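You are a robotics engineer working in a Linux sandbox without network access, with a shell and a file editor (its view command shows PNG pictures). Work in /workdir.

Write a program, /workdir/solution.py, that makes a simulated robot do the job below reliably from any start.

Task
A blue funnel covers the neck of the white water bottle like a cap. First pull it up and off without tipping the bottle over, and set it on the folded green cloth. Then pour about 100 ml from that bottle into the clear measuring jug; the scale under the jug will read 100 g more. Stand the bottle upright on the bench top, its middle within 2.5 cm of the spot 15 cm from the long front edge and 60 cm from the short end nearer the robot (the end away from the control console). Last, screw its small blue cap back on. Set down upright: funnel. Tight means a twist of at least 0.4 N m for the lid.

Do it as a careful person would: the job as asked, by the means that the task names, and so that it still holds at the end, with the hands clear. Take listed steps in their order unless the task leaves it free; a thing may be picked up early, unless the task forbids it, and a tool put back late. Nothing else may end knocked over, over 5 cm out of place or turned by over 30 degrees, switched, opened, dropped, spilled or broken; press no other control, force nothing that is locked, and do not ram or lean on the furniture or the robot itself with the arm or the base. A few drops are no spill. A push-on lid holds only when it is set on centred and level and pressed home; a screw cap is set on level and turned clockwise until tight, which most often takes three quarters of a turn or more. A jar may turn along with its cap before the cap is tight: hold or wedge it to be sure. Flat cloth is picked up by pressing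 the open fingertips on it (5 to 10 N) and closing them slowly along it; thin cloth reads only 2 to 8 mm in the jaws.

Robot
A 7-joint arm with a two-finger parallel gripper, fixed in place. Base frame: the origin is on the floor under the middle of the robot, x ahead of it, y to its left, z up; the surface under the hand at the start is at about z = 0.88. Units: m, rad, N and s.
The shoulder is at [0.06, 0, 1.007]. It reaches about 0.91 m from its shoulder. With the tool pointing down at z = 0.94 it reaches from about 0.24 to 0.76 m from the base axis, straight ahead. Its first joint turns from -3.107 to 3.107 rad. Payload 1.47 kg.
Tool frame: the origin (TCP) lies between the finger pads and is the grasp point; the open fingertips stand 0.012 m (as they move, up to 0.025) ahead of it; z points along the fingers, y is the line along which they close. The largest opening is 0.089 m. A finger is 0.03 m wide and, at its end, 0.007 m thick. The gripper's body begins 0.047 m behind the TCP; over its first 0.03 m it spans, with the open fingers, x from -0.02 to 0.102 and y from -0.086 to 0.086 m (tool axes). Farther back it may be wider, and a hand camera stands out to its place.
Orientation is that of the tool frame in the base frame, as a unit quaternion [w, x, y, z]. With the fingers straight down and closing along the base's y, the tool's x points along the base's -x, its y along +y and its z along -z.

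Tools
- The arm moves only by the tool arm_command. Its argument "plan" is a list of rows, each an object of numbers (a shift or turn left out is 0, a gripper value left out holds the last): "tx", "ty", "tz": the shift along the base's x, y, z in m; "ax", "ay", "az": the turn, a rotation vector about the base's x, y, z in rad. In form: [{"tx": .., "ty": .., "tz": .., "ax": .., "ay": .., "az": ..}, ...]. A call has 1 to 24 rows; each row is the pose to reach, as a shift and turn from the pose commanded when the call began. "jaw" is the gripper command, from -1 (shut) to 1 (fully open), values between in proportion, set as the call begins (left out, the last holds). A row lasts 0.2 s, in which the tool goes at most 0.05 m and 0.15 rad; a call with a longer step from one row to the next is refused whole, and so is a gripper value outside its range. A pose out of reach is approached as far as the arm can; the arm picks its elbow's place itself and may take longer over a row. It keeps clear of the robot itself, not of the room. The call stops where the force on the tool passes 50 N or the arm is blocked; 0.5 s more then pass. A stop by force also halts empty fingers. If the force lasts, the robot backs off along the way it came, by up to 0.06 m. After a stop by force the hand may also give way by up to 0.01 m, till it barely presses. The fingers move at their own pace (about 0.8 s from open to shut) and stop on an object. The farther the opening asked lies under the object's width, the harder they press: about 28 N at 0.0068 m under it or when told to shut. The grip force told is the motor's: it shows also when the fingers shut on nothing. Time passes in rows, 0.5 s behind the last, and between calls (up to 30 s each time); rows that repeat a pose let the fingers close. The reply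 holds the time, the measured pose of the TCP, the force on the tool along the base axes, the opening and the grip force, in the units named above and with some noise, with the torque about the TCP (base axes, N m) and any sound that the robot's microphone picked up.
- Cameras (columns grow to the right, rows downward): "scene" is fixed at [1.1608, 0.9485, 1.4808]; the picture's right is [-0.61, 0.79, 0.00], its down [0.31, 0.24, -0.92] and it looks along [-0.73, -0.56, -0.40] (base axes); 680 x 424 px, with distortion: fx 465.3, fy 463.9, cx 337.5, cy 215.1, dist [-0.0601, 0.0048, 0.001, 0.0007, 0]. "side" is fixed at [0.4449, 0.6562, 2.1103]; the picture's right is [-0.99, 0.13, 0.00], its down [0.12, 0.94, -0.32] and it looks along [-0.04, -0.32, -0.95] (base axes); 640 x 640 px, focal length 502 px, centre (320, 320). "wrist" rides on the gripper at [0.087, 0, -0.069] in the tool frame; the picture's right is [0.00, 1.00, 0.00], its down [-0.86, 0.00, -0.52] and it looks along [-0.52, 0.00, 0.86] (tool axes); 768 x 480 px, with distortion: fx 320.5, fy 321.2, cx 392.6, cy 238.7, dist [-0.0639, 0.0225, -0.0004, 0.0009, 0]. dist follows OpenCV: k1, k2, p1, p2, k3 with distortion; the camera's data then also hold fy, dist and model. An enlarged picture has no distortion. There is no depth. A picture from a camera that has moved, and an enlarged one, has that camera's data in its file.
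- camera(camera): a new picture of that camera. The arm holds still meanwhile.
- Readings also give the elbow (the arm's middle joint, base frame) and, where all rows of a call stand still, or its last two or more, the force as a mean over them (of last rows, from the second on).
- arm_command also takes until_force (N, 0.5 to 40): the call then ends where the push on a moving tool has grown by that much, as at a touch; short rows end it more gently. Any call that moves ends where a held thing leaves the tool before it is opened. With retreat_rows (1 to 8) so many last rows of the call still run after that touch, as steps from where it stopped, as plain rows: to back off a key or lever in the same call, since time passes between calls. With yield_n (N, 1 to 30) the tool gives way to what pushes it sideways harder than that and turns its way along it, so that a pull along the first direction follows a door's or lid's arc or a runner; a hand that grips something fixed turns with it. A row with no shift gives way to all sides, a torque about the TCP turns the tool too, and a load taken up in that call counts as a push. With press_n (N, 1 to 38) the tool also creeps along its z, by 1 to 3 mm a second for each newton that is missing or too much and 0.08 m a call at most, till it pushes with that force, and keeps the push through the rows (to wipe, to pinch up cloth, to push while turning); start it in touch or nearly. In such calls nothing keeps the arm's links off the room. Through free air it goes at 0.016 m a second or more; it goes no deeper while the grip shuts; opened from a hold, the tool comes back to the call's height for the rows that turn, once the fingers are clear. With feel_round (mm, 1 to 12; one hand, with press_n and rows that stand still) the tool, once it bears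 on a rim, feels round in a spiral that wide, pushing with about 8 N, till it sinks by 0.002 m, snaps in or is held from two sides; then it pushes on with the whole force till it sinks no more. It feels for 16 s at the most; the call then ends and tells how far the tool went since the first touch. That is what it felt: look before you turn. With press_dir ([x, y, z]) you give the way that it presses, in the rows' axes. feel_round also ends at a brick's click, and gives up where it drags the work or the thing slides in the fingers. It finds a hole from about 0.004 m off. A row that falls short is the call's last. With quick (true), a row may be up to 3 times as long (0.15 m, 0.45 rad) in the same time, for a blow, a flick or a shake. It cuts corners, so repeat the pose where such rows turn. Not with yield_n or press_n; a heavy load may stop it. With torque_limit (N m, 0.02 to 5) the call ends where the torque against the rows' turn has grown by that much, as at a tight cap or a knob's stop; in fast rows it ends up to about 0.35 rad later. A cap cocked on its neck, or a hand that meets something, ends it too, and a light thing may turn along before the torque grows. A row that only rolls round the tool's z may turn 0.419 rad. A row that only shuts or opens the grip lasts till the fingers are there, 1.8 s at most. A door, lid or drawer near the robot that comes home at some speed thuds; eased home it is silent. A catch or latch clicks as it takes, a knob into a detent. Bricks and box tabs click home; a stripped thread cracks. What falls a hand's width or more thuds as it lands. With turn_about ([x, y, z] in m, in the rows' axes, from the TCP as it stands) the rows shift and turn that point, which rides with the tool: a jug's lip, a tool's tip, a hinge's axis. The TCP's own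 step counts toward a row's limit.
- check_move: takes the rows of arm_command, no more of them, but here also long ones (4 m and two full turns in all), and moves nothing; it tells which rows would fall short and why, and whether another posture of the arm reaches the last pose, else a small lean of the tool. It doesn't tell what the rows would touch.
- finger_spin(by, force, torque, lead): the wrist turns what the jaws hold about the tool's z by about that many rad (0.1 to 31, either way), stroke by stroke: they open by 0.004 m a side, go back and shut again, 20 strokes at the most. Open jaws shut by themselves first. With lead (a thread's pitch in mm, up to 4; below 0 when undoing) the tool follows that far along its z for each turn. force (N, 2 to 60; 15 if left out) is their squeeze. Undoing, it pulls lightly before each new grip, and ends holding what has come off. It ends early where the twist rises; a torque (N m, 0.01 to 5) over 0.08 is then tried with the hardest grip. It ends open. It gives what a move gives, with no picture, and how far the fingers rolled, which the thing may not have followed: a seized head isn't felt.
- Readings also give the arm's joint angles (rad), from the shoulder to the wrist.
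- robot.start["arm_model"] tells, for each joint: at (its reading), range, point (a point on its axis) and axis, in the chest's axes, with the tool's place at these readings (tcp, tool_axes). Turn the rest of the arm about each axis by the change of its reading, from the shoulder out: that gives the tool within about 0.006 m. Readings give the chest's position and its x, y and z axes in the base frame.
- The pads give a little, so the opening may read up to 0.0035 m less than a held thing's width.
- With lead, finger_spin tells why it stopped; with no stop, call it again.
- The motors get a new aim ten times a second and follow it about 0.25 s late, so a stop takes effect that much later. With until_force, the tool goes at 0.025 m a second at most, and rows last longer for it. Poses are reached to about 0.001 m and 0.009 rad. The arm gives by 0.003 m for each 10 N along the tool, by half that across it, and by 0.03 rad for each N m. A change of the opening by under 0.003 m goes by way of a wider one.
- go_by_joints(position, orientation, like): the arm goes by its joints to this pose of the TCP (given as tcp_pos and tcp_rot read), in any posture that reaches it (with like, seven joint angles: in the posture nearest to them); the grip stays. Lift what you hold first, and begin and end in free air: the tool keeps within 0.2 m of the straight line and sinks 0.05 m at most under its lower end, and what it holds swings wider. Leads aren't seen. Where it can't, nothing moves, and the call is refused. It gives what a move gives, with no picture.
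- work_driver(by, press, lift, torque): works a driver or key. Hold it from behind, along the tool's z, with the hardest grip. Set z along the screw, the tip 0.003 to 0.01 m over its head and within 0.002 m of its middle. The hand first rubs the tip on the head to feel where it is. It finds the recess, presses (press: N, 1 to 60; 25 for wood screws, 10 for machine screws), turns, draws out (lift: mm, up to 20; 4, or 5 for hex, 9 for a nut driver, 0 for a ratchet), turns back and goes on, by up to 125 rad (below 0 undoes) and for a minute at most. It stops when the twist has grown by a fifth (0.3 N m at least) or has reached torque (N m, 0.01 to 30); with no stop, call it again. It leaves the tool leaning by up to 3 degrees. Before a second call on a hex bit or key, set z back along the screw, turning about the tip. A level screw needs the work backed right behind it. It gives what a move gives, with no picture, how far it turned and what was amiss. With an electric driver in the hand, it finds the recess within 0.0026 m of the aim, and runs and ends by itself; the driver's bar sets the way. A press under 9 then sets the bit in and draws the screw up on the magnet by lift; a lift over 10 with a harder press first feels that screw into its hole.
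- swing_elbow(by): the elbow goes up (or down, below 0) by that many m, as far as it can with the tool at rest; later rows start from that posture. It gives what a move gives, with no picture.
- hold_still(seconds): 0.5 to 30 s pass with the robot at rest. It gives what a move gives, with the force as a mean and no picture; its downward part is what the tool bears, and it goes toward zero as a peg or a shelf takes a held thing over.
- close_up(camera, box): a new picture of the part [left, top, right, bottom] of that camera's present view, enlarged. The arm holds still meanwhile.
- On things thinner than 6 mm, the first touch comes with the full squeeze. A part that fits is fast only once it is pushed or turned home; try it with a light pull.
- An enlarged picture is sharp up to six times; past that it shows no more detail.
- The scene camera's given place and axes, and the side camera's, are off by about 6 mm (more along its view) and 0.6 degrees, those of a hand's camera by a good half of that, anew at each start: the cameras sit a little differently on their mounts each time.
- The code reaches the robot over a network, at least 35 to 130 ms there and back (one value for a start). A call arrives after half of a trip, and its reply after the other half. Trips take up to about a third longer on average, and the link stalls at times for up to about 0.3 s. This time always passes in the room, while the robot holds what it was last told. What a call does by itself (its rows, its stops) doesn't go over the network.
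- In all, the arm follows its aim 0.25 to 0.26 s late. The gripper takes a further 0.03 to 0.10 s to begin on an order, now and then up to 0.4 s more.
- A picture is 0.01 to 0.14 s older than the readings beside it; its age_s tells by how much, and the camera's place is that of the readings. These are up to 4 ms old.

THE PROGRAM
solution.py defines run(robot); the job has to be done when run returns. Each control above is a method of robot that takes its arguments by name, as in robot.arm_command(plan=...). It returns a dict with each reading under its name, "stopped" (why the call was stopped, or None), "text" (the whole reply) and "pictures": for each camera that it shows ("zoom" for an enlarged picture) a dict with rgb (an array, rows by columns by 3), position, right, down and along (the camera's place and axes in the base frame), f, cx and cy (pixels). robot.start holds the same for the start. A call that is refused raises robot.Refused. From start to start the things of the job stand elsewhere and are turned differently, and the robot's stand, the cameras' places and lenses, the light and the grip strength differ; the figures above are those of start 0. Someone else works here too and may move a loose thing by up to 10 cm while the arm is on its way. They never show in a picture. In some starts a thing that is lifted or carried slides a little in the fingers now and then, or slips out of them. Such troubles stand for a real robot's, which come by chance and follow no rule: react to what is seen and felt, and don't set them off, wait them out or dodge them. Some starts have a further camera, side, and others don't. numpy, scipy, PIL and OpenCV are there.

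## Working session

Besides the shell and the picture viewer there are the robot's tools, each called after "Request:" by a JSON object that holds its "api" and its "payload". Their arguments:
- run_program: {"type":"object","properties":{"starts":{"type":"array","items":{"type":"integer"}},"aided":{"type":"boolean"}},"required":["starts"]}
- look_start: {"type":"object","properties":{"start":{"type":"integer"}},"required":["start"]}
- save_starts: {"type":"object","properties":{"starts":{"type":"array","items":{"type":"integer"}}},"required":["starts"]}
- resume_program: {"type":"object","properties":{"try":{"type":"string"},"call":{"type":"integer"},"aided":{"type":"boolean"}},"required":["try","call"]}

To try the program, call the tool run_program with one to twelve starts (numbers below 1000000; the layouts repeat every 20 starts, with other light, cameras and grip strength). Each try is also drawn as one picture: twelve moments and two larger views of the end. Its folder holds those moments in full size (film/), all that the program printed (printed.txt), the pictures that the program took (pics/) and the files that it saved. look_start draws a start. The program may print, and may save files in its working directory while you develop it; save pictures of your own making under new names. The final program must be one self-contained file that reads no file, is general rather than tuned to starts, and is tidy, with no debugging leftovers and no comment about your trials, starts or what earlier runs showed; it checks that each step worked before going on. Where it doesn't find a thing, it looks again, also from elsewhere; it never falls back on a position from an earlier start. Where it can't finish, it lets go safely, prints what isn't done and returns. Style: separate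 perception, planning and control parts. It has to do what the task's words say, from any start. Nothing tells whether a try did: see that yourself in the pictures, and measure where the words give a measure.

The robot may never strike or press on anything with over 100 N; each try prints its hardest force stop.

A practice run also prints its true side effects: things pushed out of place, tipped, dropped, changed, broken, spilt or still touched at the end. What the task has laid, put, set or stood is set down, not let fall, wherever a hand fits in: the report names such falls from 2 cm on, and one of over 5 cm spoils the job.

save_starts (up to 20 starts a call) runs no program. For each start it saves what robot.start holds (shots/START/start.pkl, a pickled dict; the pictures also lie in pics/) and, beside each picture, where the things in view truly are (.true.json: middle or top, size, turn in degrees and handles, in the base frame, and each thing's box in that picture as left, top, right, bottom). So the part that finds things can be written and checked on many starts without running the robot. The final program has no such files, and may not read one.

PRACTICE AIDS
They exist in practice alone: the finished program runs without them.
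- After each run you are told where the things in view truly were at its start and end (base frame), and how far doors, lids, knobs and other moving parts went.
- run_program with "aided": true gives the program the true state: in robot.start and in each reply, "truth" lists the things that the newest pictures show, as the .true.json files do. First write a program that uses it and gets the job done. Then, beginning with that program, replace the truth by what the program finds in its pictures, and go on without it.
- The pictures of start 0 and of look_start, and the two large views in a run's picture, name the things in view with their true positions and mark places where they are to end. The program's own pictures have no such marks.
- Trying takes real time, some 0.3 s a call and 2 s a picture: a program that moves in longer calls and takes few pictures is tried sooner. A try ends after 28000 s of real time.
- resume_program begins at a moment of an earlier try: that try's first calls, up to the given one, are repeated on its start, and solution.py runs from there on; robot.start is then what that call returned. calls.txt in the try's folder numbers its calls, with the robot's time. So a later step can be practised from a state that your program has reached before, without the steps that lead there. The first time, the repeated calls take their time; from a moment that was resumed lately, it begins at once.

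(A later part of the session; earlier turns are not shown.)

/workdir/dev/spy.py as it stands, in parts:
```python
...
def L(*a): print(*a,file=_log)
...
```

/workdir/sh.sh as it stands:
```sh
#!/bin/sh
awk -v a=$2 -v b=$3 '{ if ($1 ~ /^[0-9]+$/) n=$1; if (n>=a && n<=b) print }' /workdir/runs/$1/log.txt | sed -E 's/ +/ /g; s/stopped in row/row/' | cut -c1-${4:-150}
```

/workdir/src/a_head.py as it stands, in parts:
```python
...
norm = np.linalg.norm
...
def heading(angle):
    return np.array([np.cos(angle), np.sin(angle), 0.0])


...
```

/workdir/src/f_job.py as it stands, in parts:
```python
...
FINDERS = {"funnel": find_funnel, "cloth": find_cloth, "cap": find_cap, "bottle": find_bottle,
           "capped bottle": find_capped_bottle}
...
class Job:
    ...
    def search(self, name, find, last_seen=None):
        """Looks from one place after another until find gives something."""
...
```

Request:
{"api": "run_program", "payload": {"starts": [203,327,398,306,440,461,483,505,530,551,573,596], "aided": true}}

```text
start 203: the program ran to its end; ended at 395 s after 255 calls; force stops 0; side effects: none; picture: runs/028_start203/film.png
truly, at the start (base frame, m): funnel middle [0.529, 0.175, 1.069], turned -15.0 degrees; folded cleaning cloth middle [0.184, 0.665, 0.89], turned 161.0 degrees; rinse water bottle middle [0.52, 0.178, 0.974], turned -15.0 degrees; measuring jug middle [0.674, 0.017, 0.97], turned -45.0 degrees; bench top top [0.212, 0.566, 0.88], turned -45.0 degrees
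truly, at the end (base frame, m): funnel middle [0.194, 0.665, 0.963], turned 39.0 degrees; folded cleaning cloth middle [0.184, 0.665, 0.89], turned 161.0 degrees; rinse water bottle middle [0.421, 0.259, 0.974], turned -11.0 degrees; measuring jug middle [0.674, 0.017, 0.97], turned -45.0 degrees; bench top top [0.212, 0.566, 0.88], turned -45.0 degrees; lid middle [0.421, 0.259, 1.064], turned -76.0 degrees
truly, parts that move: kitchen scale tare button slides from 0 (shut) to 2 (open) mm: -0 at the start, -0 to -0 on the way, -0 at the end; seal test button slides from 0 (shut) to 4 (open) mm: -0 at the start, -0 to -0 on the way, -0 at the end
Trouble as I tried to pour the water: the bottle has slid down in the fingers
Done.

start 327: the program ran to its end; ended at 344 s after 227 calls; force stops 0; side effects: none; picture: runs/028_start327/film.png
truly, at the start (base frame, m): funnel middle [0.422, 0.325, 1.069], turned 123.0 degrees; folded cleaning cloth middle [0.152, 0.658, 0.89], turned 9.0 degrees; rinse water bottle middle [0.428, 0.316, 0.974], turned 123.0 degrees; measuring jug middle [0.674, 0.088, 0.97], turned -45.0 degrees; bench top top [0.212, 0.636, 0.88], turned -45.0 degrees; lid middle [0.29, 0.389, 0.888], turned -45.0 degrees
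truly, at the end (base frame, m): funnel middle [0.146, 0.654, 0.963], turned 159.0 degrees; folded cleaning cloth middle [0.152, 0.658, 0.89], turned 9.0 degrees; rinse water bottle middle [0.419, 0.333, 0.974], turned 100.0 degrees; measuring jug middle [0.674, 0.088, 0.97], turned -45.0 degrees; bench top top [0.212, 0.636, 0.88], turned -45.0 degrees; lid middle [0.419, 0.333, 1.064], turned -70.0 degrees
truly, parts that move: kitchen scale tare button slides from 0 (shut) to 2 (open) mm: -0 at the start, -0 to -0 on the way, -0 at the end; seal test button slides from 0 (shut) to 4 (open) mm: -0 at the start, -0 to -0 on the way, -0 at the end
Done.

start 398: the program ran to its end; ended at 332 s after 237 calls; force stops 0; side effects: none; picture: runs/028_start398/film.png
truly, at the start (base frame, m): funnel middle [0.528, 0.187, 1.069], turned -21.0 degrees; folded cleaning cloth middle [0.595, 0.617, 0.89], turned -168.0 degrees; rinse water bottle middle [0.519, 0.191, 0.974], turned -21.0 degrees; measuring jug middle [0.538, -0.165, 0.97], turned -90.0 degrees; bench top top [0.6, 0.55, 0.88], turned -90.0 degrees; kitchen scale middle [0.52, -0.15, 0.889], turned -90.0 degrees; kitchen scale tare button middle [0.434, -0.205, 0.899], slid to -0.0 (shut 0.0, open 0.002)
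truly, at the end (base frame, m): funnel middle [0.605, 0.61, 0.963], turned 5.0 degrees; folded cleaning cloth middle [0.595, 0.617, 0.89], turned -168.0 degrees; rinse water bottle middle [0.536, 0.192, 0.974], turned -49.0 degrees; measuring jug middle [0.538, -0.165, 0.97], turned -90.0 degrees; bench top top [0.6, 0.55, 0.88], turned -90.0 degrees; lid middle [0.536, 0.192, 1.064], turned -117.0 degrees; kitchen scale middle [0.52, -0.15, 0.889], turned -90.0 degrees; kitchen scale tare button middle [0.434, -0.205, 0.899], slid to -0.0 (shut 0.0, open 0.002)
truly, parts that move: kitchen scale tare button slides from 0 (shut) to 2 (open) mm: -0 at the start, -0 to -0 on the way, -0 at the end; seal test button slides from 0 (shut) to 4 (open) mm: -0 at the start, -0 to -0 on the way, -0 at the end; sealing screw turns from 0 (shut) to 1980 (open) degrees: 0 at the start, 0 to 0 on the way, 0 at the end
Done.

start 306: the program ran to its end; ended at 348 s after 225 calls; force stops 0; side effects: none; picture: runs/028_start306/film.png
truly, at the start (base frame, m): funnel middle [0.511, 0.024, 1.069], turned 47.0 degrees; folded cleaning cloth middle [0.468, 0.674, 0.89], turned 139.0 degrees; rinse water bottle middle [0.504, 0.017, 0.974], turned 47.0 degrees; measuring jug middle [0.538, -0.165, 0.97], turned -90.0 degrees; bench top top [0.6, 0.55, 0.88], turned -90.0 degrees
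truly, at the end (base frame, m): funnel middle [0.463, 0.676, 0.963], turned 103.0 degrees; folded cleaning cloth middle [0.468, 0.674, 0.89], turned 139.0 degrees; rinse water bottle middle [0.533, 0.193, 0.974], turned 43.0 degrees; measuring jug middle [0.538, -0.165, 0.97], turned -90.0 degrees; bench top top [0.6, 0.55, 0.88], turned -90.0 degrees; lid middle [0.533, 0.193, 1.064], turned -117.0 degrees; kitchen scale middle [0.52, -0.15, 0.889], turned -90.0 degrees; kitchen scale tare button middle [0.434, -0.205, 0.899], slid to -0.0 (shut 0.0, open 0.002)
truly, parts that move: kitchen scale tare button slides from 0 (shut) to 2 (open) mm: -0 at the start, -0 to -0 on the way, -0 at the end; seal test button slides from 0 (shut) to 4 (open) mm: -0 at the start, -0 to -0 on the way, -0 at the end; pressure plate slides from 0 (shut) to 52 (open) mm: 0 at the start, 0 to 0 on the way, 0 at the end; sealing pad slides from 0 (shut) to 4 (open) mm: -0 at the start, -0 to -0 on the way, -0 at the end; sealing screw turns from 0 (shut) to 1980 (open) degrees: 0 at the start, 0 to 0 on the way, 0 at the end
Done.

start 440: the program ran to its end; ended at 336 s after 230 calls; force stops 0; side effects: none; picture: runs/028_start440/film.png
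truly, at the start (base frame, m): funnel middle [0.509, 0.173, 1.069], turned 104.0 degrees; folded cleaning cloth middle [0.484, 0.742, 0.89], turned 101.0 degrees; rinse water bottle middle [0.511, 0.163, 0.974], turned 104.0 degrees; measuring jug middle [0.538, -0.115, 0.97], turned -90.0 degrees; bench top top [0.6, 0.6, 0.88], turned -90.0 degrees
truly, at the end (base frame, m): funnel middle [0.475, 0.74, 0.963], turned 144.0 degrees; folded cleaning cloth middle [0.484, 0.742, 0.89], turned 101.0 degrees; rinse water bottle middle [0.53, 0.24, 0.974], turned 82.0 degrees; measuring jug middle [0.538, -0.115, 0.97], turned -90.0 degrees; bench top top [0.6, 0.6, 0.88], turned -90.0 degrees; lid middle [0.53, 0.24, 1.064], turned -119.0 degrees; kitchen scale middle [0.52, -0.1, 0.889], turned -90.0 degrees; kitchen scale tare button middle [0.434, -0.155, 0.899], slid to -0.0 (shut 0.0, open 0.002)
truly, parts that move: kitchen scale tare button slides from 0 (shut) to 2 (open) mm: -0 at the start, -0 to -0 on the way, -0 at the end; seal test button slides from 0 (shut) to 4 (open) mm: -0 at the start, -0 to -0 on the way, -0 at the end; sealing screw turns from 0 (shut) to 1980 (open) degrees: 0 at the start, 0 to 0 on the way, 0 at the end
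Done.

start 461: the program ran to its end; ended at 340 s after 235 calls; force stops 0; side effects: none; picture: runs/028_start461/film.png
truly, at the start (base frame, m): funnel middle [0.475, 0.268, 1.069], turned -52.0 degrees; folded cleaning cloth middle [0.476, 0.76, 0.89], turned 76.0 degrees; rinse water bottle middle [0.469, 0.276, 0.974], turned -52.0 degrees; measuring jug middle [0.488, -0.115, 0.97], turned -90.0 degrees; bench top top [0.55, 0.6, 0.88], turned -90.0 degrees; lid middle [0.43, 0.37, 0.888], turned -90.0 degrees
truly, at the end (base frame, m): funnel middle [0.479, 0.747, 0.963], turned -79.0 degrees; folded cleaning cloth middle [0.476, 0.76, 0.89], turned 76.0 degrees; rinse water bottle middle [0.482, 0.239, 0.974], turned -79.0 degrees; measuring jug middle [0.488, -0.115, 0.97], turned -90.0 degrees; bench top top [0.55, 0.6, 0.88], turned -90.0 degrees; lid middle [0.482, 0.239, 1.064], turned -114.0 degrees; kitchen scale middle [0.47, -0.1, 0.889], turned -90.0 degrees; kitchen scale tare button middle [0.384, -0.155, 0.899], slid to -0.0 (shut 0.0, open 0.002)
truly, parts that move: seal test button slides from 0 (shut) to 4 (open) mm: -0 at the start, -0 to -0 on the way, -0 at the end; kitchen scale tare button slides from 0 (shut) to 2 (open) mm: -0 at the start, -0 to -0 on the way, -0 at the end
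Done.

start 483: the program ran to its end; ended at 375 s after 250 calls; force stops 0; side effects: none; picture: runs/028_start483/film.png
truly, at the start (base frame, m): funnel middle [0.529, 0.175, 1.069], turned -15.0 degrees; folded cleaning cloth middle [0.184, 0.665, 0.89], turned 161.0 degrees; rinse water bottle middle [0.52, 0.178, 0.974], turned -15.0 degrees; measuring jug middle [0.674, 0.017, 0.97], turned -45.0 degrees; bench top top [0.212, 0.566, 0.88], turned -45.0 degrees; lid middle [0.29, 0.318, 0.888], turned -45.0 degrees
truly, at the end (base frame, m): funnel middle [0.192, 0.668, 0.963], turned 39.0 degrees; folded cleaning cloth middle [0.184, 0.665, 0.89], turned 161.0 degrees; rinse water bottle middle [0.42, 0.271, 0.974], turned -11.0 degrees; measuring jug middle [0.674, 0.017, 0.97], turned -45.0 degrees; bench top top [0.212, 0.566, 0.88], turned -45.0 degrees; lid middle [0.42, 0.271, 1.064], turned -74.0 degrees
truly, parts that move: kitchen scale tare button slides from 0 (shut) to 2 (open) mm: -0 at the start, -0 to -0 on the way, -0 at the end; seal test button slides from 0 (shut) to 4 (open) mm: -0 at the start, -0 to -0 on the way, -0 at the end; pressure plate slides from 0 (shut) to 52 (open) mm: 0 at the start, 0 to 0 on the way, 0 at the end; sealing screw turns from 0 (shut) to 1980 (open) degrees: 0 at the start, 0 to 0 on the way, 0 at the end
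Trouble as I tried to pour the water: the bottle has slid down in the fingers
Done.

start 505: the program ran to its end; ended at 365 s after 236 calls; force stops 0; side effects: none; picture: runs/028_start505/film.png
truly, at the start (base frame, m): funnel middle [0.502, 0.037, 1.069], turned 40.0 degrees; folded cleaning cloth middle [0.557, 0.499, 0.89], turned -95.0 degrees; rinse water bottle middle [0.494, 0.031, 0.974], turned 40.0 degrees; measuring jug middle [0.488, -0.365, 0.97], turned -90.0 degrees; bench top top [0.55, 0.35, 0.88], turned -90.0 degrees; lid middle [0.43, 0.12, 0.888], turned -90.0 degrees
truly, at the end (base frame, m): funnel middle [0.555, 0.501, 0.963], turned 82.0 degrees; folded cleaning cloth middle [0.557, 0.499, 0.89], turned -95.0 degrees; rinse water bottle middle [0.482, -0.014, 0.974], turned 12.0 degrees; measuring jug middle [0.488, -0.365, 0.97], turned -90.0 degrees; bench top top [0.55, 0.35, 0.88], turned -90.0 degrees; lid middle [0.482, -0.014, 1.064], turned -119.0 degrees
truly, parts that move: seal test button slides from 0 (shut) to 4 (open) mm: -0 at the start, -0 to -0 on the way, -0 at the end; pressure plate slides from 0 (shut) to 52 (open) mm: 0 at the start, 0 to 0 on the way, 0 at the end; sealing screw turns from 0 (shut) to 1980 (open) degrees: 0 at the start, 0 to 0 on the way, 0 at the end; kitchen scale tare button slides from 0 (shut) to 2 (open) mm: -0 at the start, -0 to -0 on the way, -0 at the end
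Done.

start 530: the program ran to its end; ended at 337 s after 228 calls; force stops 0; side effects: none; picture: runs/028_start530/film.png
truly, at the start (base frame, m): funnel middle [0.454, 0.033, 1.069], turned -84.0 degrees; folded cleaning cloth middle [0.414, 0.629, 0.89], turned 166.0 degrees; rinse water bottle middle [0.453, 0.043, 0.974], turned -84.0 degrees; measuring jug middle [0.488, -0.165, 0.97], turned -90.0 degrees; bench top top [0.55, 0.55, 0.88], turned -90.0 degrees; lid middle [0.43, 0.32, 0.888], turned -90.0 degrees
truly, at the end (base frame, m): funnel middle [0.421, 0.612, 0.963], turned -35.0 degrees; folded cleaning cloth middle [0.414, 0.629, 0.89], turned 166.0 degrees; rinse water bottle middle [0.481, 0.193, 0.974], turned -92.0 degrees; measuring jug middle [0.488, -0.165, 0.97], turned -90.0 degrees; bench top top [0.55, 0.55, 0.88], turned -90.0 degrees; lid middle [0.481, 0.193, 1.064], turned -119.0 degrees; kitchen scale middle [0.47, -0.15, 0.889], turned -90.0 degrees; kitchen scale tare button middle [0.384, -0.205, 0.899], slid to -0.0 (shut 0.0, open 0.002)
truly, parts that move: kitchen scale tare button slides from 0 (shut) to 2 (open) mm: -0 at the start, -0 to -0 on the way, -0 at the end; seal test button slides from 0 (shut) to 4 (open) mm: -0 at the start, -0 to -0 on the way, -0 at the end
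Done.

start 551: the program ran to its end; ended at 339 s after 233 calls; force stops 0; side effects: none; picture: runs/028_start551/film.png
truly, at the start (base frame, m): funnel middle [0.425, 0.226, 1.069], turned 34.0 degrees; folded cleaning cloth middle [0.027, 0.697, 0.89], turned 59.0 degrees; rinse water bottle middle [0.417, 0.221, 0.974], turned 34.0 degrees; measuring jug middle [0.603, 0.087, 0.97], turned -45.0 degrees; bench top top [0.141, 0.636, 0.88], turned -45.0 degrees; kitchen scale tare button middle [0.558, -0.015, 0.899], slid to -0.0 (shut 0.0, open 0.002); kitchen scale middle [0.58, 0.085, 0.889], turned -45.0 degrees
truly, at the end (base frame, m): funnel middle [0.029, 0.703, 0.963], turned 95.0 degrees; folded cleaning cloth middle [0.027, 0.697, 0.89], turned 59.0 degrees; rinse water bottle middle [0.352, 0.332, 0.974], turned 10.0 degrees; measuring jug middle [0.603, 0.087, 0.97], turned -45.0 degrees; bench top top [0.141, 0.636, 0.88], turned -45.0 degrees; lid middle [0.352, 0.332, 1.064], turned -91.0 degrees
truly, parts that move: kitchen scale tare button slides from 0 (shut) to 2 (open) mm: -0 at the start, -0 to -0 on the way, -0 at the end
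Done.

start 573: the program ran to its end; ended at 450 s after 277 calls; force stops 0; side effects: none; picture: runs/028_start573/film.png
truly, at the start (base frame, m): funnel middle [0.443, 0.259, 1.069], turned 55.0 degrees; folded cleaning cloth middle [0.077, 0.692, 0.89], turned 126.0 degrees; rinse water bottle middle [0.437, 0.25, 0.974], turned 55.0 degrees; measuring jug middle [0.603, 0.087, 0.97], turned -45.0 degrees; bench top top [0.141, 0.636, 0.88], turned -45.0 degrees; lid middle [0.219, 0.389, 0.888], turned -45.0 degrees
truly, at the end (base frame, m): funnel middle [0.076, 0.694, 0.963], turned 105.0 degrees; folded cleaning cloth middle [0.077, 0.692, 0.89], turned 126.0 degrees; rinse water bottle middle [0.348, 0.336, 0.974], turned 20.0 degrees; measuring jug middle [0.603, 0.087, 0.97], turned -45.0 degrees; bench top top [0.141, 0.636, 0.88], turned -45.0 degrees; lid middle [0.348, 0.336, 1.064], turned -104.0 degrees
truly, parts that move: kitchen scale tare button slides from 0 (shut) to 2 (open) mm: -0 at the start, -0 to -0 on the way, -0 at the end; seal test button slides from 0 (shut) to 4 (open) mm: -0 at the start, -0 to -0 on the way, -0 at the end; pressure plate slides from 0 (shut) to 52 (open) mm: 0 at the start, 0 to 0 on the way, 0 at the end; sealing pad slides from 0 (shut) to 4 (open) mm: -0 at the start, -0 to -0 on the way, -0 at the end; sealing screw turns from 0 (shut) to 1980 (open) degrees: 0 at the start, 0 to 0 on the way, 0 at the end
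Trouble as I tried to set the cap on: the cap has slid in the fingers
Done.

start 596: the program ran to its end; ended at 353 s after 229 calls; force stops 0; side effects: none; picture: runs/028_start596/film.png
truly, at the start (base frame, m): funnel middle [0.479, 0.174, 1.069], turned 164.0 degrees; folded cleaning cloth middle [0.507, 0.683, 0.89], turned -92.0 degrees; rinse water bottle middle [0.489, 0.171, 0.974], turned 164.0 degrees; measuring jug middle [0.488, -0.115, 0.97], turned -90.0 degrees; bench top top [0.55, 0.6, 0.88], turned -90.0 degrees; lid middle [0.43, 0.37, 0.888], turned -90.0 degrees
truly, at the end (base frame, m): funnel middle [0.498, 0.671, 0.963], turned -164.0 degrees; folded cleaning cloth middle [0.507, 0.683, 0.89], turned -92.0 degrees; rinse water bottle middle [0.482, 0.241, 0.974], turned 142.0 degrees; measuring jug middle [0.488, -0.115, 0.97], turned -90.0 degrees; bench top top [0.55, 0.6, 0.88], turned -90.0 degrees; lid middle [0.482, 0.241, 1.064], turned -119.0 degrees; kitchen scale middle [0.47, -0.1, 0.889], turned -90.0 degrees; kitchen scale tare button middle [0.384, -0.155, 0.899], slid to -0.0 (shut 0.0, open 0.002)
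truly, parts that move: kitchen scale tare button slides from 0 (shut) to 2 (open) mm: -0 at the start, -0 to -0 on the way, -0 at the end; seal test button slides from 0 (shut) to 4 (open) mm: -0 at the start, -0 to -0 on the way, -0 at the end
Done.
```

```bash
cd /workdir && python3 dev/rep.py 028
```

```text
028_start203 scale ['262', '262'] 20 probes 1 ['0.14@20', '0.45@5'] ring [(61, 80, -3, 2), (63, 51, 0, 5), (89, 79, -2, 1), (96, 72, -7, 6), (157, 62, -11, 10)]
      63:pick_bottle the bottle has slid down in the fingers
028_start306 scale ['263', '262'] 19 probes 2 ['0.14@20', '0.45@8'] ring [(61, 81, -5, 1)]
028_start327 scale ['266', '262'] 20 probes 1 ['0.14@20', '0.45@5'] ring [(61, 81, -2, 2)]
028_start398 scale ['264', '264'] 21 probes 1 ['0.14@20', '0.45@7'] ring [(62, 80, -2, 2)]
028_start440 scale ['264', '259'] 20 probes 2 ['0.14@20', '0.45@7'] ring [(61, 80, -3, 3)]
028_start461 scale ['262', '259'] 20 probes 3 ['0.14@20', '0.45@5'] ring [(61, 80, -5, 2)]
028_start483 scale ['263', '258'] 21 probes 1 ['0.14@20', '0.45@6'] ring [(61, 81, -3, 2), (63, 50, 2, 6), (89, 81, -2, 2), (160, 69, -12, 7)]
      63:pick_bottle the bottle has slid down in the fingers
028_start505 scale ['269', '264'] 22 probes 1 ['0.14@20', '0.45@6'] ring [(61, 80, -5, 0)]
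028_start530 scale ['266', '262'] 21 probes 1 ['0.14@20', '0.45@6'] ring [(61, 80, -4, 2)]
028_start551 scale ['264', '265'] 22 probes 1 ['0.14@21', '0.45@6'] ring [(61, 81, -6, 2)]
028_start573 scale ['264', '264'] 19 probes 3 ['0.14@21', '0.45@6'] ring [(61, 81, -4, 2)]
      164:set_cap_on the cap has slid in the fingers
028_start596 scale ['262', '260'] 19 probes 3 ['0.14@20', '0.45@6'] ring [(61, 81, -3, 2), (129, 77, -6, 4)]
```

View /workdir/runs/028_start483/film.png

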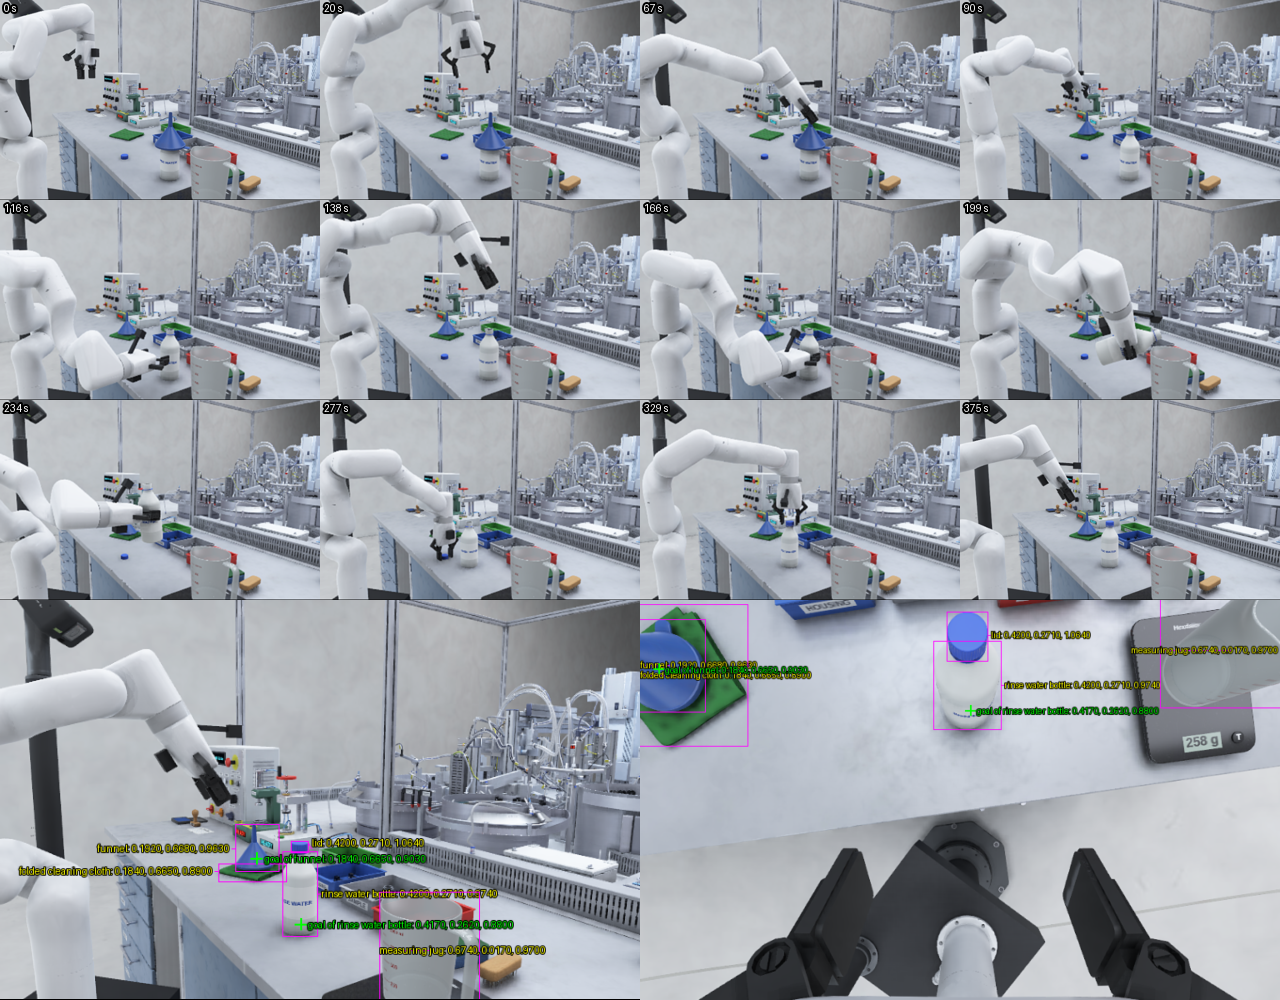

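```bash
cd /workdir && python3 - <<'E'
import glob,re,numpy as np
for d in sorted(glob.glob('runs/02[5-8]_*')):
    first={};at={};n=0;o=[]
    for l in open(d+'/log.txt'):
        k=re.match(r' +TRUTH (.*?) \[(.*?)\]',l)
        if k:
            c=np.array(eval(k[2])); first.setdefault(k[1],c); at[k[1]]=c
        if "'jaw': -1" in l:
            w=float(re.search(r' w ([\d.]+)',l)[1]); name='funnel' if w<.027 else 'lid' if w<.04 else 'rinse water bottle'
            if name not in [a for a,_ in o] and name in at: o.append((name,round(1000*np.linalg.norm(at[name]-first[name]))))
    print(d[5:],[b for a,b in o],[round(1000*np.linalg.norm(at[k]-first[k])) for k in ('measuring jug','folded cleaning cloth','kitchen scale') if k in at], end=' | ')
E
echo; ./sh.sh 028_start483 57 68 220; ./sh.sh 028_start483 84 100 200
```

```text
025_start101 [0, 0, 0] [0, 0] | 025_start102 [0, 0, 0] [0, 0] | 025_start104 [0, 0, 0] [0, 0] | 025_start105 [0, 0, 0] [0, 0] | 025_start106 [0, 0, 0] [0, 0] | 025_start107 [0, 0, 0] [0, 0] | 025_start108 [0, 0] [0, 0] | 025_start109 [0, 0, 0] [0, 0] | 026_start108 [0, 0, 0] [0, 0] | 026_start110 [0, 0, 0] [0, 0] | 026_start111 [0, 0, 0] [0, 0] | 026_start112 [0, 0, 0] [0, 0] | 026_start113 [0, 0, 0] [0, 0] | 026_start114 [0, 0, 0] [0, 0] | 026_start115 [0, 0, 0] [0, 0] | 026_start116 [0, 0, 0] [0, 0] | 026_start117 [0, 0, 0] [0, 0] | 026_start118 [0, 0, 0] [0, 0] | 026_start119 [0, 0, 0] [0, 0] | 026_start120 [0, 0, 0] [0, 0] | 027_start115 [0, 0, 0] [0, 0, 0] | 027_start203 [0, 0, 0] [0, 0, 0] | 027_start221 [0, 0, 0] [0, 0, 0] | 027_start242 [0, 0, 0] [0, 0, 0] | 027_start264 [0, 0, 0] [0, 0, 0] | 027_start285 [0, 0, 0] [0, 0, 0] | 027_start306 [0, 0, 0] [0, 0, 0] | 027_start327 [0, 0, 0] [0, 0, 0] | 027_start349 [0, 0, 0] [0, 0, 0] | 027_start372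 [0, 0, 0] [0, 0, 0] | 027_start398 [0, 0, 0] [0, 0, 0] | 027_start419 [0, 0, 0] [0, 0, 0] | 028_start203 [0, 0, 0] [0, 0, 0] | 028_start306 [0, 0, 0] [0, 0, 0] | 028_start327 [0, 0, 0] [0, 0, 0] | 028_start398 [0, 0, 0] [0, 0, 0] | 028_start440 [0, 0, 0] [0, 0, 0] | 028_start461 [0, 0, 0] [0, 0, 0] | 028_start483 [0, 0, 0] [0, 0, 0] | 028_start505 [0, 0, 0] [0, 0, 0] | 028_start530 [0, 0, 0] [0, 0, 0] | 028_start551 [0, 0, 0] [0, 0, 0] | 028_start573 [0, 1, 0] [0, 0, 0] | 028_start596 [0, 0, 0] [0, 0, 0] | 
 57 camera
 > find_bottle [0.5196 0.1772 0.88 ]
 58 arm_c 17 {'until_force': 2.5} 121.8 [0.5173, 0.1736, 0.9698] F [-0.09, -0.09, 0.1] T [0.0, -0.01, 0.01] lean w 0.0885 q [ 0.3 0. -0.3 2.6 1.9 1.3 -2.6] 
 59 arm_c 3 {'jaw': -1.0} 123.4 [0.5174, 0.1735, 0.9699] F [-0.08, 0.01, 0.08] T [0.0, -0.03, -0.01] lean w 0.0691 q [ 0.3 0. -0.3 2.6 1.9 1.3 -2.6] 
 60 hold_ 0 {'seconds': 0.5} 124.5 [0.5174, 0.1735, 0.9699] F [-0.2, -0.05, -0.15] T [0.0, 0.0, 0.01] lean w 0.0691 q [ 0.3 0. -0.3 2.6 1.9 1.3 -2.6] 
 61 camera
 > find_held_ring (array([ 0.0807, 0.0003, -0.0026]), np.float64(0.04087215156488821))
 62 arm_c 4 126.7 [0.5168, 0.1729, 1.0015] F [-0.8, 0.16, 1.01] T [0.0, 0.07, -0.04] lean w 0.0703 q [ 0.3 -0.1 -0.3 2.6 1.9 1.2 -2.5] 
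 TRUTH rinse water bottle [0.519, 0.178, 0.975] yaw -12.0 tilt 2
 63 camera
 > find_held_ring (array([0.0503, 0.0027, 0.0025]), np.float64(0.09605207636602721))
!! pick_bottle the bottle has slid down in the fingers
!! pour_water the bottle has slid down in the fingers
== let_go
 64 arm_c 24 {'until_force': 3.0} 128.0 row 3: the force on the tool changed [0.5166, 0.173, 1.0011] F [-1.5, 1.1, 0.0] T [0.08, 0.0, 0.02] lean w 0.0702 q [ 0.3 -0.1 -0.3 2.6 1.9 1.2 -2.5] {'stopped in row 3': "the forc
 65 arm_c 3 {'jaw': 1.0} 129.4 [0.517, 0.1724, 1.0011] F [-0.37, 0.19, 0.16] T [-0.02, 0.0, -0.05] lean w 0.0886 q [ 0.3 -0.1 -0.3 2.6 1.9 1.2 -2.5] 
 TRUTH rinse water bottle [0.516, 0.179, 0.974] yaw -11.0 tilt 0
 66 arm_c 4 130.7 [0.4801, 0.1031, 1.0073] F [-0.1, 0.4, 0.7] T [0.01, 0.03, 0.01] lean w 0.0884 q [ 0.1 -0.2 -0.4 2.6 1.6 1.3 -2.5] 
 67 check every row is in reach
 68 arm_c 7 132.8 [0.4793, 0.1039, 1.1826] F [-0.4, -0.09, 0.33] T [0.05, -0.01, 0.02] lean w 0.0886 q [ 0.1 -0.5 -0.3 2.5 1.5 1.2 -1.9] 
 84 arm_c 4 {'until_force': 2.5} 158.4 [0.4787, 0.1118, 0.9793] F [0.16, -0.12, -0.14] T [0.04, 0.02, 0.01] lean w 0.0886 q [ 0.2 -0.1 -0.4 2.6 1.7 1.3 -2.6] 
 85 camera
 > find_bottle [0.5159 0.178 0.88 ]
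 86 arm_c 17 {'until_force': 2.5} 162.6 [0.5133, 0.1745, 0.9694] F [0.18, 0.01, -0.15] T [-0.01, 0.01, 0.0] lean w 0.0886 q [ 0.3 0. -0.3 2.6 1.9 1.3 -2.6] 
 87 arm_c 3 {'jaw': -1.0} 164.7 [0.5132, 0.1745, 0.9695] F [-0.15, -0.15, 0.11] T [-0.03, 0.04, 0.02] lean w 0.0694 q [ 0.3 0. -0.3 2.6 1.9 1.3 -2.6] 
 88 hold_ 0 {'seconds': 0.5} 165.7 [0.5132, 0.1745, 0.9695] F [-0.02, -0.12, 0.08] T [-0.02, 0.02, 0.04] lean w 0.0694 q [ 0.3 0. -0.3 2.6 1.9 1.3 -2.6] 
 89 camera
 > find_held_ring (array([ 0.0811, 0.0008, -0.0016]), np.float64(0.027936855103887957))
 90 arm_c 4 167.3 [0.5131, 0.1745, 0.9995] F [0.05, -0.01, -4.32] T [-0.03, 0.03, 0.01] lean w 0.0694 q [ 0.3 -0.1 -0.3 2.6 1.9 1.2 -2.5] 
 TRUTH rinse water bottle [0.516, 0.18, 1.004] yaw -12.0 tilt 0
 91 camera
 > find_held_ring (array([ 0.0811, 0.0004, -0.0007]), np.float64(0.03136697973710623))
 92 arm_c 7 169.4 [0.5156, 0.1751, 1.1448] F [-0.07, -0.16, -3.94] T [-0.07, 0.04, -0.04] lean w 0.0694 q [ 0.3 -0.4 -0.2 2.4 1.7 1. -2.1] 
 TRUTH rinse water bottle [0.519, 0.18, 1.149] yaw -12.0 tilt 0
 93 camera
 > find_held_ring (array([ 0.0811, 0.0006, -0.0013]), np.float64(0.036999586416932045))
== choose
 94 check every row is in reach
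 way 1.87 [ 0.3 -0.4 -0.2 2.4 1.7 1. -2.1] (-35, 36)
 95 arm_c 6 172.0 [0.4601, 0.0718, 1.1445] F [-0.56, -0.19, -4.92] T [-0.03, 0.05, -0.02] lean w 0.0694 q [ 0.1 -0.8 -0.3 2.7 1.6 0.8 -2. ] 
 TRUTH rinse water bottle [0.464, 0.076, 1.149] yaw -27.0 tilt 1
 96 camera
 > find_held_ring (array([ 0.081 , 0.0006, -0.0009]), np.float64(0.033950606824260786))
 > find_jug [0.6632 0.0269 1.043 ]
== tip_out
 97 arm_c 18 176.5 [0.5453, -0.0088, 1.0835] F [0.1, -0.04, -4.57] T [-0.05, -0.07, -0.01] lean w 0.0694 q [ 0. -0.1 -0.3 1.9 0.7 1.3 -0.9] 
 TRUTH rinse water bottle [0.551, -0.005, 1.082] yaw -46.0 tilt 60
 98 hold_ 0 {'seconds': 12.0} 189.0 [0.5452, -0.0089, 1.0836] F [-0.01, -0.01, -4.44] T [0.01, -0.09, 0.03] lean w 0.0694 q [ 0. -0.1 -0.3 1.9 0.7 1.3 -0.9] 
 99 camera
 > find_held_ring (array([ 0.0808, 0.0006, -0.0003]), np.float64(0.021543175264307934))
 100 close_up
 > read_scale 160
```

```bash
cd /workdir && cat x.sh; ls dev | head -80; cat > dev/x_moved.py <<'E'

# ---- experiment: things seem to stand elsewhere until the arm is on its way
_rng=np.random.default_rng(int(abs(hash(_t.time()))%1e6))
_phase=['']; _left={}; _off={}; _last={}
def _fake(name,key,size,phase,looks):
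    f=globals()[name]; a=_rng.uniform(0,6.28); _off[key]=size*heading(a); _left[key]=looks
    def g(*args,**k):
        r=f(*args,**k)
        if r is not None: _last[key]=r
        if _phase[0]==phase: _left[key]-=1
        if _left[key]>=0 and key in _last and (r is not None or _phase[0]==phase):
            r=_last[key]+_off[key]; L('   FAKE',key,r)
        return r
    globals()[name]=g
    for k,v in FINDERS.items():
        if v is f: FINDERS[k]=g
def _ph(name):
    f=getattr(Job,name)
    def g(s,*a,**k):
        _phase[0]=name; return f(s,*a,**k)
    setattr(Job,name,g)
for _x in 'move_funnel pour_water pick_cap tip_out stand_bottle'.split(): _ph(_x)
_fake('find_funnel','funnel',.07,'move_funnel',1)
_fake('find_cloth','cloth',.09,'move_funnel',0)
_fake('find_bottle','bottle',.07,'pour_water',2)
_fake('find_jug','jug',.025,'pour_water',1)
_fake('find_cap','cap',.08,'pick_cap',int(_rng.integers(1,4)))
E
```

```text
#!/bin/sh
cd /workdir; cat src/*.py dev/spy.py dev/$1.py > solution.py; python3 -m py_compile solution.py
__pycache__
ed.py
lib.py
ocr0.py
off.py
rep.py
spy.py
t1.py
t10.py
t11.py
t12.py
t13.py
t14.py
t15.py
t16.py
t17.py
t18.py
t19.py
t2.py
t20.py
t21.py
t3.py
t30.py
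t31.py
t32.py
t33.py
t34.py
t35.py
t36.py
t37.py
t38.py
x1.py
x2.py
x3.py
x4.py
x5.py
x6.py
```

```bash
cd /workdir && ./x.sh x_moved && tail -5 solution.py
```

```text
_fake('find_funnel','funnel',.07,'move_funnel',1)
_fake('find_cloth','cloth',.09,'move_funnel',0)
_fake('find_bottle','bottle',.07,'pour_water',2)
_fake('find_jug','jug',.025,'pour_water',1)
_fake('find_cap','cap',.08,'pick_cap',int(_rng.integers(1,4)))
```

Request:
{"api": "run_program", "payload": {"starts": [440,461,327,551], "aided": true}}

```text
start 440: the program ran to its end; ended at 220 s after 109 calls; force stops 0; side effects: none; picture: runs/029_start440/film.png
truly, at the start (base frame, m): funnel middle [0.509, 0.173, 1.069], turned 104.0 degrees; folded cleaning cloth middle [0.484, 0.742, 0.89], turned 101.0 degrees; rinse water bottle middle [0.511, 0.163, 0.974], turned 104.0 degrees; measuring jug middle [0.538, -0.115, 0.97], turned -90.0 degrees; bench top top [0.6, 0.6, 0.88], turned -90.0 degrees
truly, at the end (base frame, m): funnel middle [0.422, 0.825, 0.955], turned -170.0 degrees; folded cleaning cloth middle [0.484, 0.742, 0.89], turned 101.0 degrees; rinse water bottle middle [0.511, 0.163, 0.974], turned 104.0 degrees; measuring jug middle [0.538, -0.115, 0.97], turned -90.0 degrees; bench top top [0.6, 0.6, 0.88], turned -90.0 degrees
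truly, parts that move: kitchen scale tare button slides from 0 (shut) to 2 (open) mm: -0 at the start, -0 to -0 on the way, -0 at the end; seal test button slides from 0 (shut) to 4 (open) mm: -0 at the start, -0 to -0 on the way, -0 at the end; pressure plate slides from 0 (shut) to 52 (open) mm: 0 at the start, 0 to 0 on the way, 0 at the end; sealing pad slides from 0 (shut) to 4 (open) mm: -0 at the start, -0 to -0 on the way, -0 at the end; right press button slides from 0 (shut) to 4 (open) mm: -0 at the start, -0 to -0 on the way, -0 at the end; sealing screw turns from 0 (shut) to 1980 (open) degrees: 0 at the start, 0 to 0 on the way, 0 at the end
Trouble as I tried to set the funnel on the cloth: the funnel was not found
Trouble as I tried to set the funnel on the cloth: no way found for the arm
Trouble as I tried to set the funnel on the cloth: no way found for the arm
Trouble as I tried to set the funnel on the cloth: no way found for the arm
Trouble as I tried to set the funnel on the cloth: no way found for the arm
Trouble as I tried to set the funnel on the cloth: no way found for the arm
Not done: set the funnel on the cloth; pour the water; stand the bottle on its spot; set the cap on; screw the cap tight

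start 461: the program ran to its end; ended at 87 s after 30 calls; force stops 0; side effects: none; picture: runs/029_start461/film.png
truly, at the start (base frame, m): funnel middle [0.475, 0.268, 1.069], turned -52.0 degrees; folded cleaning cloth middle [0.476, 0.76, 0.89], turned 76.0 degrees; rinse water bottle middle [0.469, 0.276, 0.974], turned -52.0 degrees; measuring jug middle [0.488, -0.115, 0.97], turned -90.0 degrees; bench top top [0.55, 0.6, 0.88], turned -90.0 degrees; lid middle [0.43, 0.37, 0.888], turned -90.0 degrees
truly, at the end (base frame, m): funnel middle [0.475, 0.268, 1.069], turned -52.0 degrees; folded cleaning cloth middle [0.476, 0.76, 0.89], turned 76.0 degrees; rinse water bottle middle [0.469, 0.276, 0.974], turned -52.0 degrees; measuring jug middle [0.488, -0.115, 0.97], turned -90.0 degrees; bench top top [0.55, 0.6, 0.88], turned -90.0 degrees; kitchen scale middle [0.47, -0.1, 0.889], turned -90.0 degrees; sponge middle [0.67, -0.03, 0.896]
Trouble as I tried to set the funnel on the cloth: no way found for the arm
Trouble as I tried to set the funnel on the cloth: no way found for the arm
Trouble as I tried to set the funnel on the cloth: no way found for the arm
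Trouble as I tried to set the funnel on the cloth: no way found for the arm
Trouble as I tried to set the funnel on the cloth: no way found for the arm
Trouble as I tried to set the funnel on the cloth: no way found for the arm
Not done: set the funnel on the cloth; pour the water; stand the bottle on its spot; set the cap on; screw the cap tight

start 327: the program ran to its end; ended at 422 s after 276 calls; force stops 0; side effects: none; picture: runs/029_start327/film.png
truly, at the start (base frame, m): funnel middle [0.422, 0.325, 1.069], turned 123.0 degrees; folded cleaning cloth middle [0.152, 0.658, 0.89], turned 9.0 degrees; rinse water bottle middle [0.428, 0.316, 0.974], turned 123.0 degrees; measuring jug middle [0.674, 0.088, 0.97], turned -45.0 degrees; bench top top [0.212, 0.636, 0.88], turned -45.0 degrees; lid middle [0.29, 0.389, 0.888], turned -45.0 degrees
truly, at the end (base frame, m): funnel middle [0.141, 0.656, 0.963], turned 164.0 degrees; folded cleaning cloth middle [0.152, 0.658, 0.89], turned 9.0 degrees; rinse water bottle middle [0.422, 0.333, 0.974], turned 97.0 degrees; measuring jug middle [0.674, 0.088, 0.97], turned -45.0 degrees; bench top top [0.212, 0.636, 0.88], turned -45.0 degrees; lid middle [0.422, 0.333, 1.064], turned -80.0 degrees
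truly, parts that move: kitchen scale tare button slides from 0 (shut) to 2 (open) mm: -0 at the start, -0 to -0 on the way, -0 at the end; seal test button slides from 0 (shut) to 4 (open) mm: -0 at the start, -0 to -0 on the way, -0 at the end
Done.

start 551: the program ran to its end; ended at 414 s after 271 calls; force stops 0; side effects: none; picture: runs/029_start551/film.png
truly, at the start (base frame, m): funnel middle [0.425, 0.226, 1.069], turned 34.0 degrees; folded cleaning cloth middle [0.027, 0.697, 0.89], turned 59.0 degrees; rinse water bottle middle [0.417, 0.221, 0.974], turned 34.0 degrees; measuring jug middle [0.603, 0.087, 0.97], turned -45.0 degrees; bench top top [0.141, 0.636, 0.88], turned -45.0 degrees; kitchen scale tare button middle [0.558, -0.015, 0.899], slid to -0.0 (shut 0.0, open 0.002); kitchen scale middle [0.58, 0.085, 0.889], turned -45.0 degrees
truly, at the end (base frame, m): funnel middle [0.036, 0.706, 0.963], turned 45.0 degrees; folded cleaning cloth middle [0.027, 0.697, 0.89], turned 59.0 degrees; rinse water bottle middle [0.348, 0.333, 0.974], turned 22.0 degrees; measuring jug middle [0.603, 0.087, 0.97], turned -45.0 degrees; bench top top [0.141, 0.636, 0.88], turned -45.0 degrees; lid middle [0.348, 0.333, 1.064], turned -77.0 degrees
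truly, parts that move: kitchen scale tare button slides from 0 (shut) to 2 (open) mm: -0 at the start, -0 to -0 on the way, -0 at the end; seal test button slides from 0 (shut) to 4 (open) mm: -0 at the start, -0 to -0 on the way, -0 at the end
Done.
```

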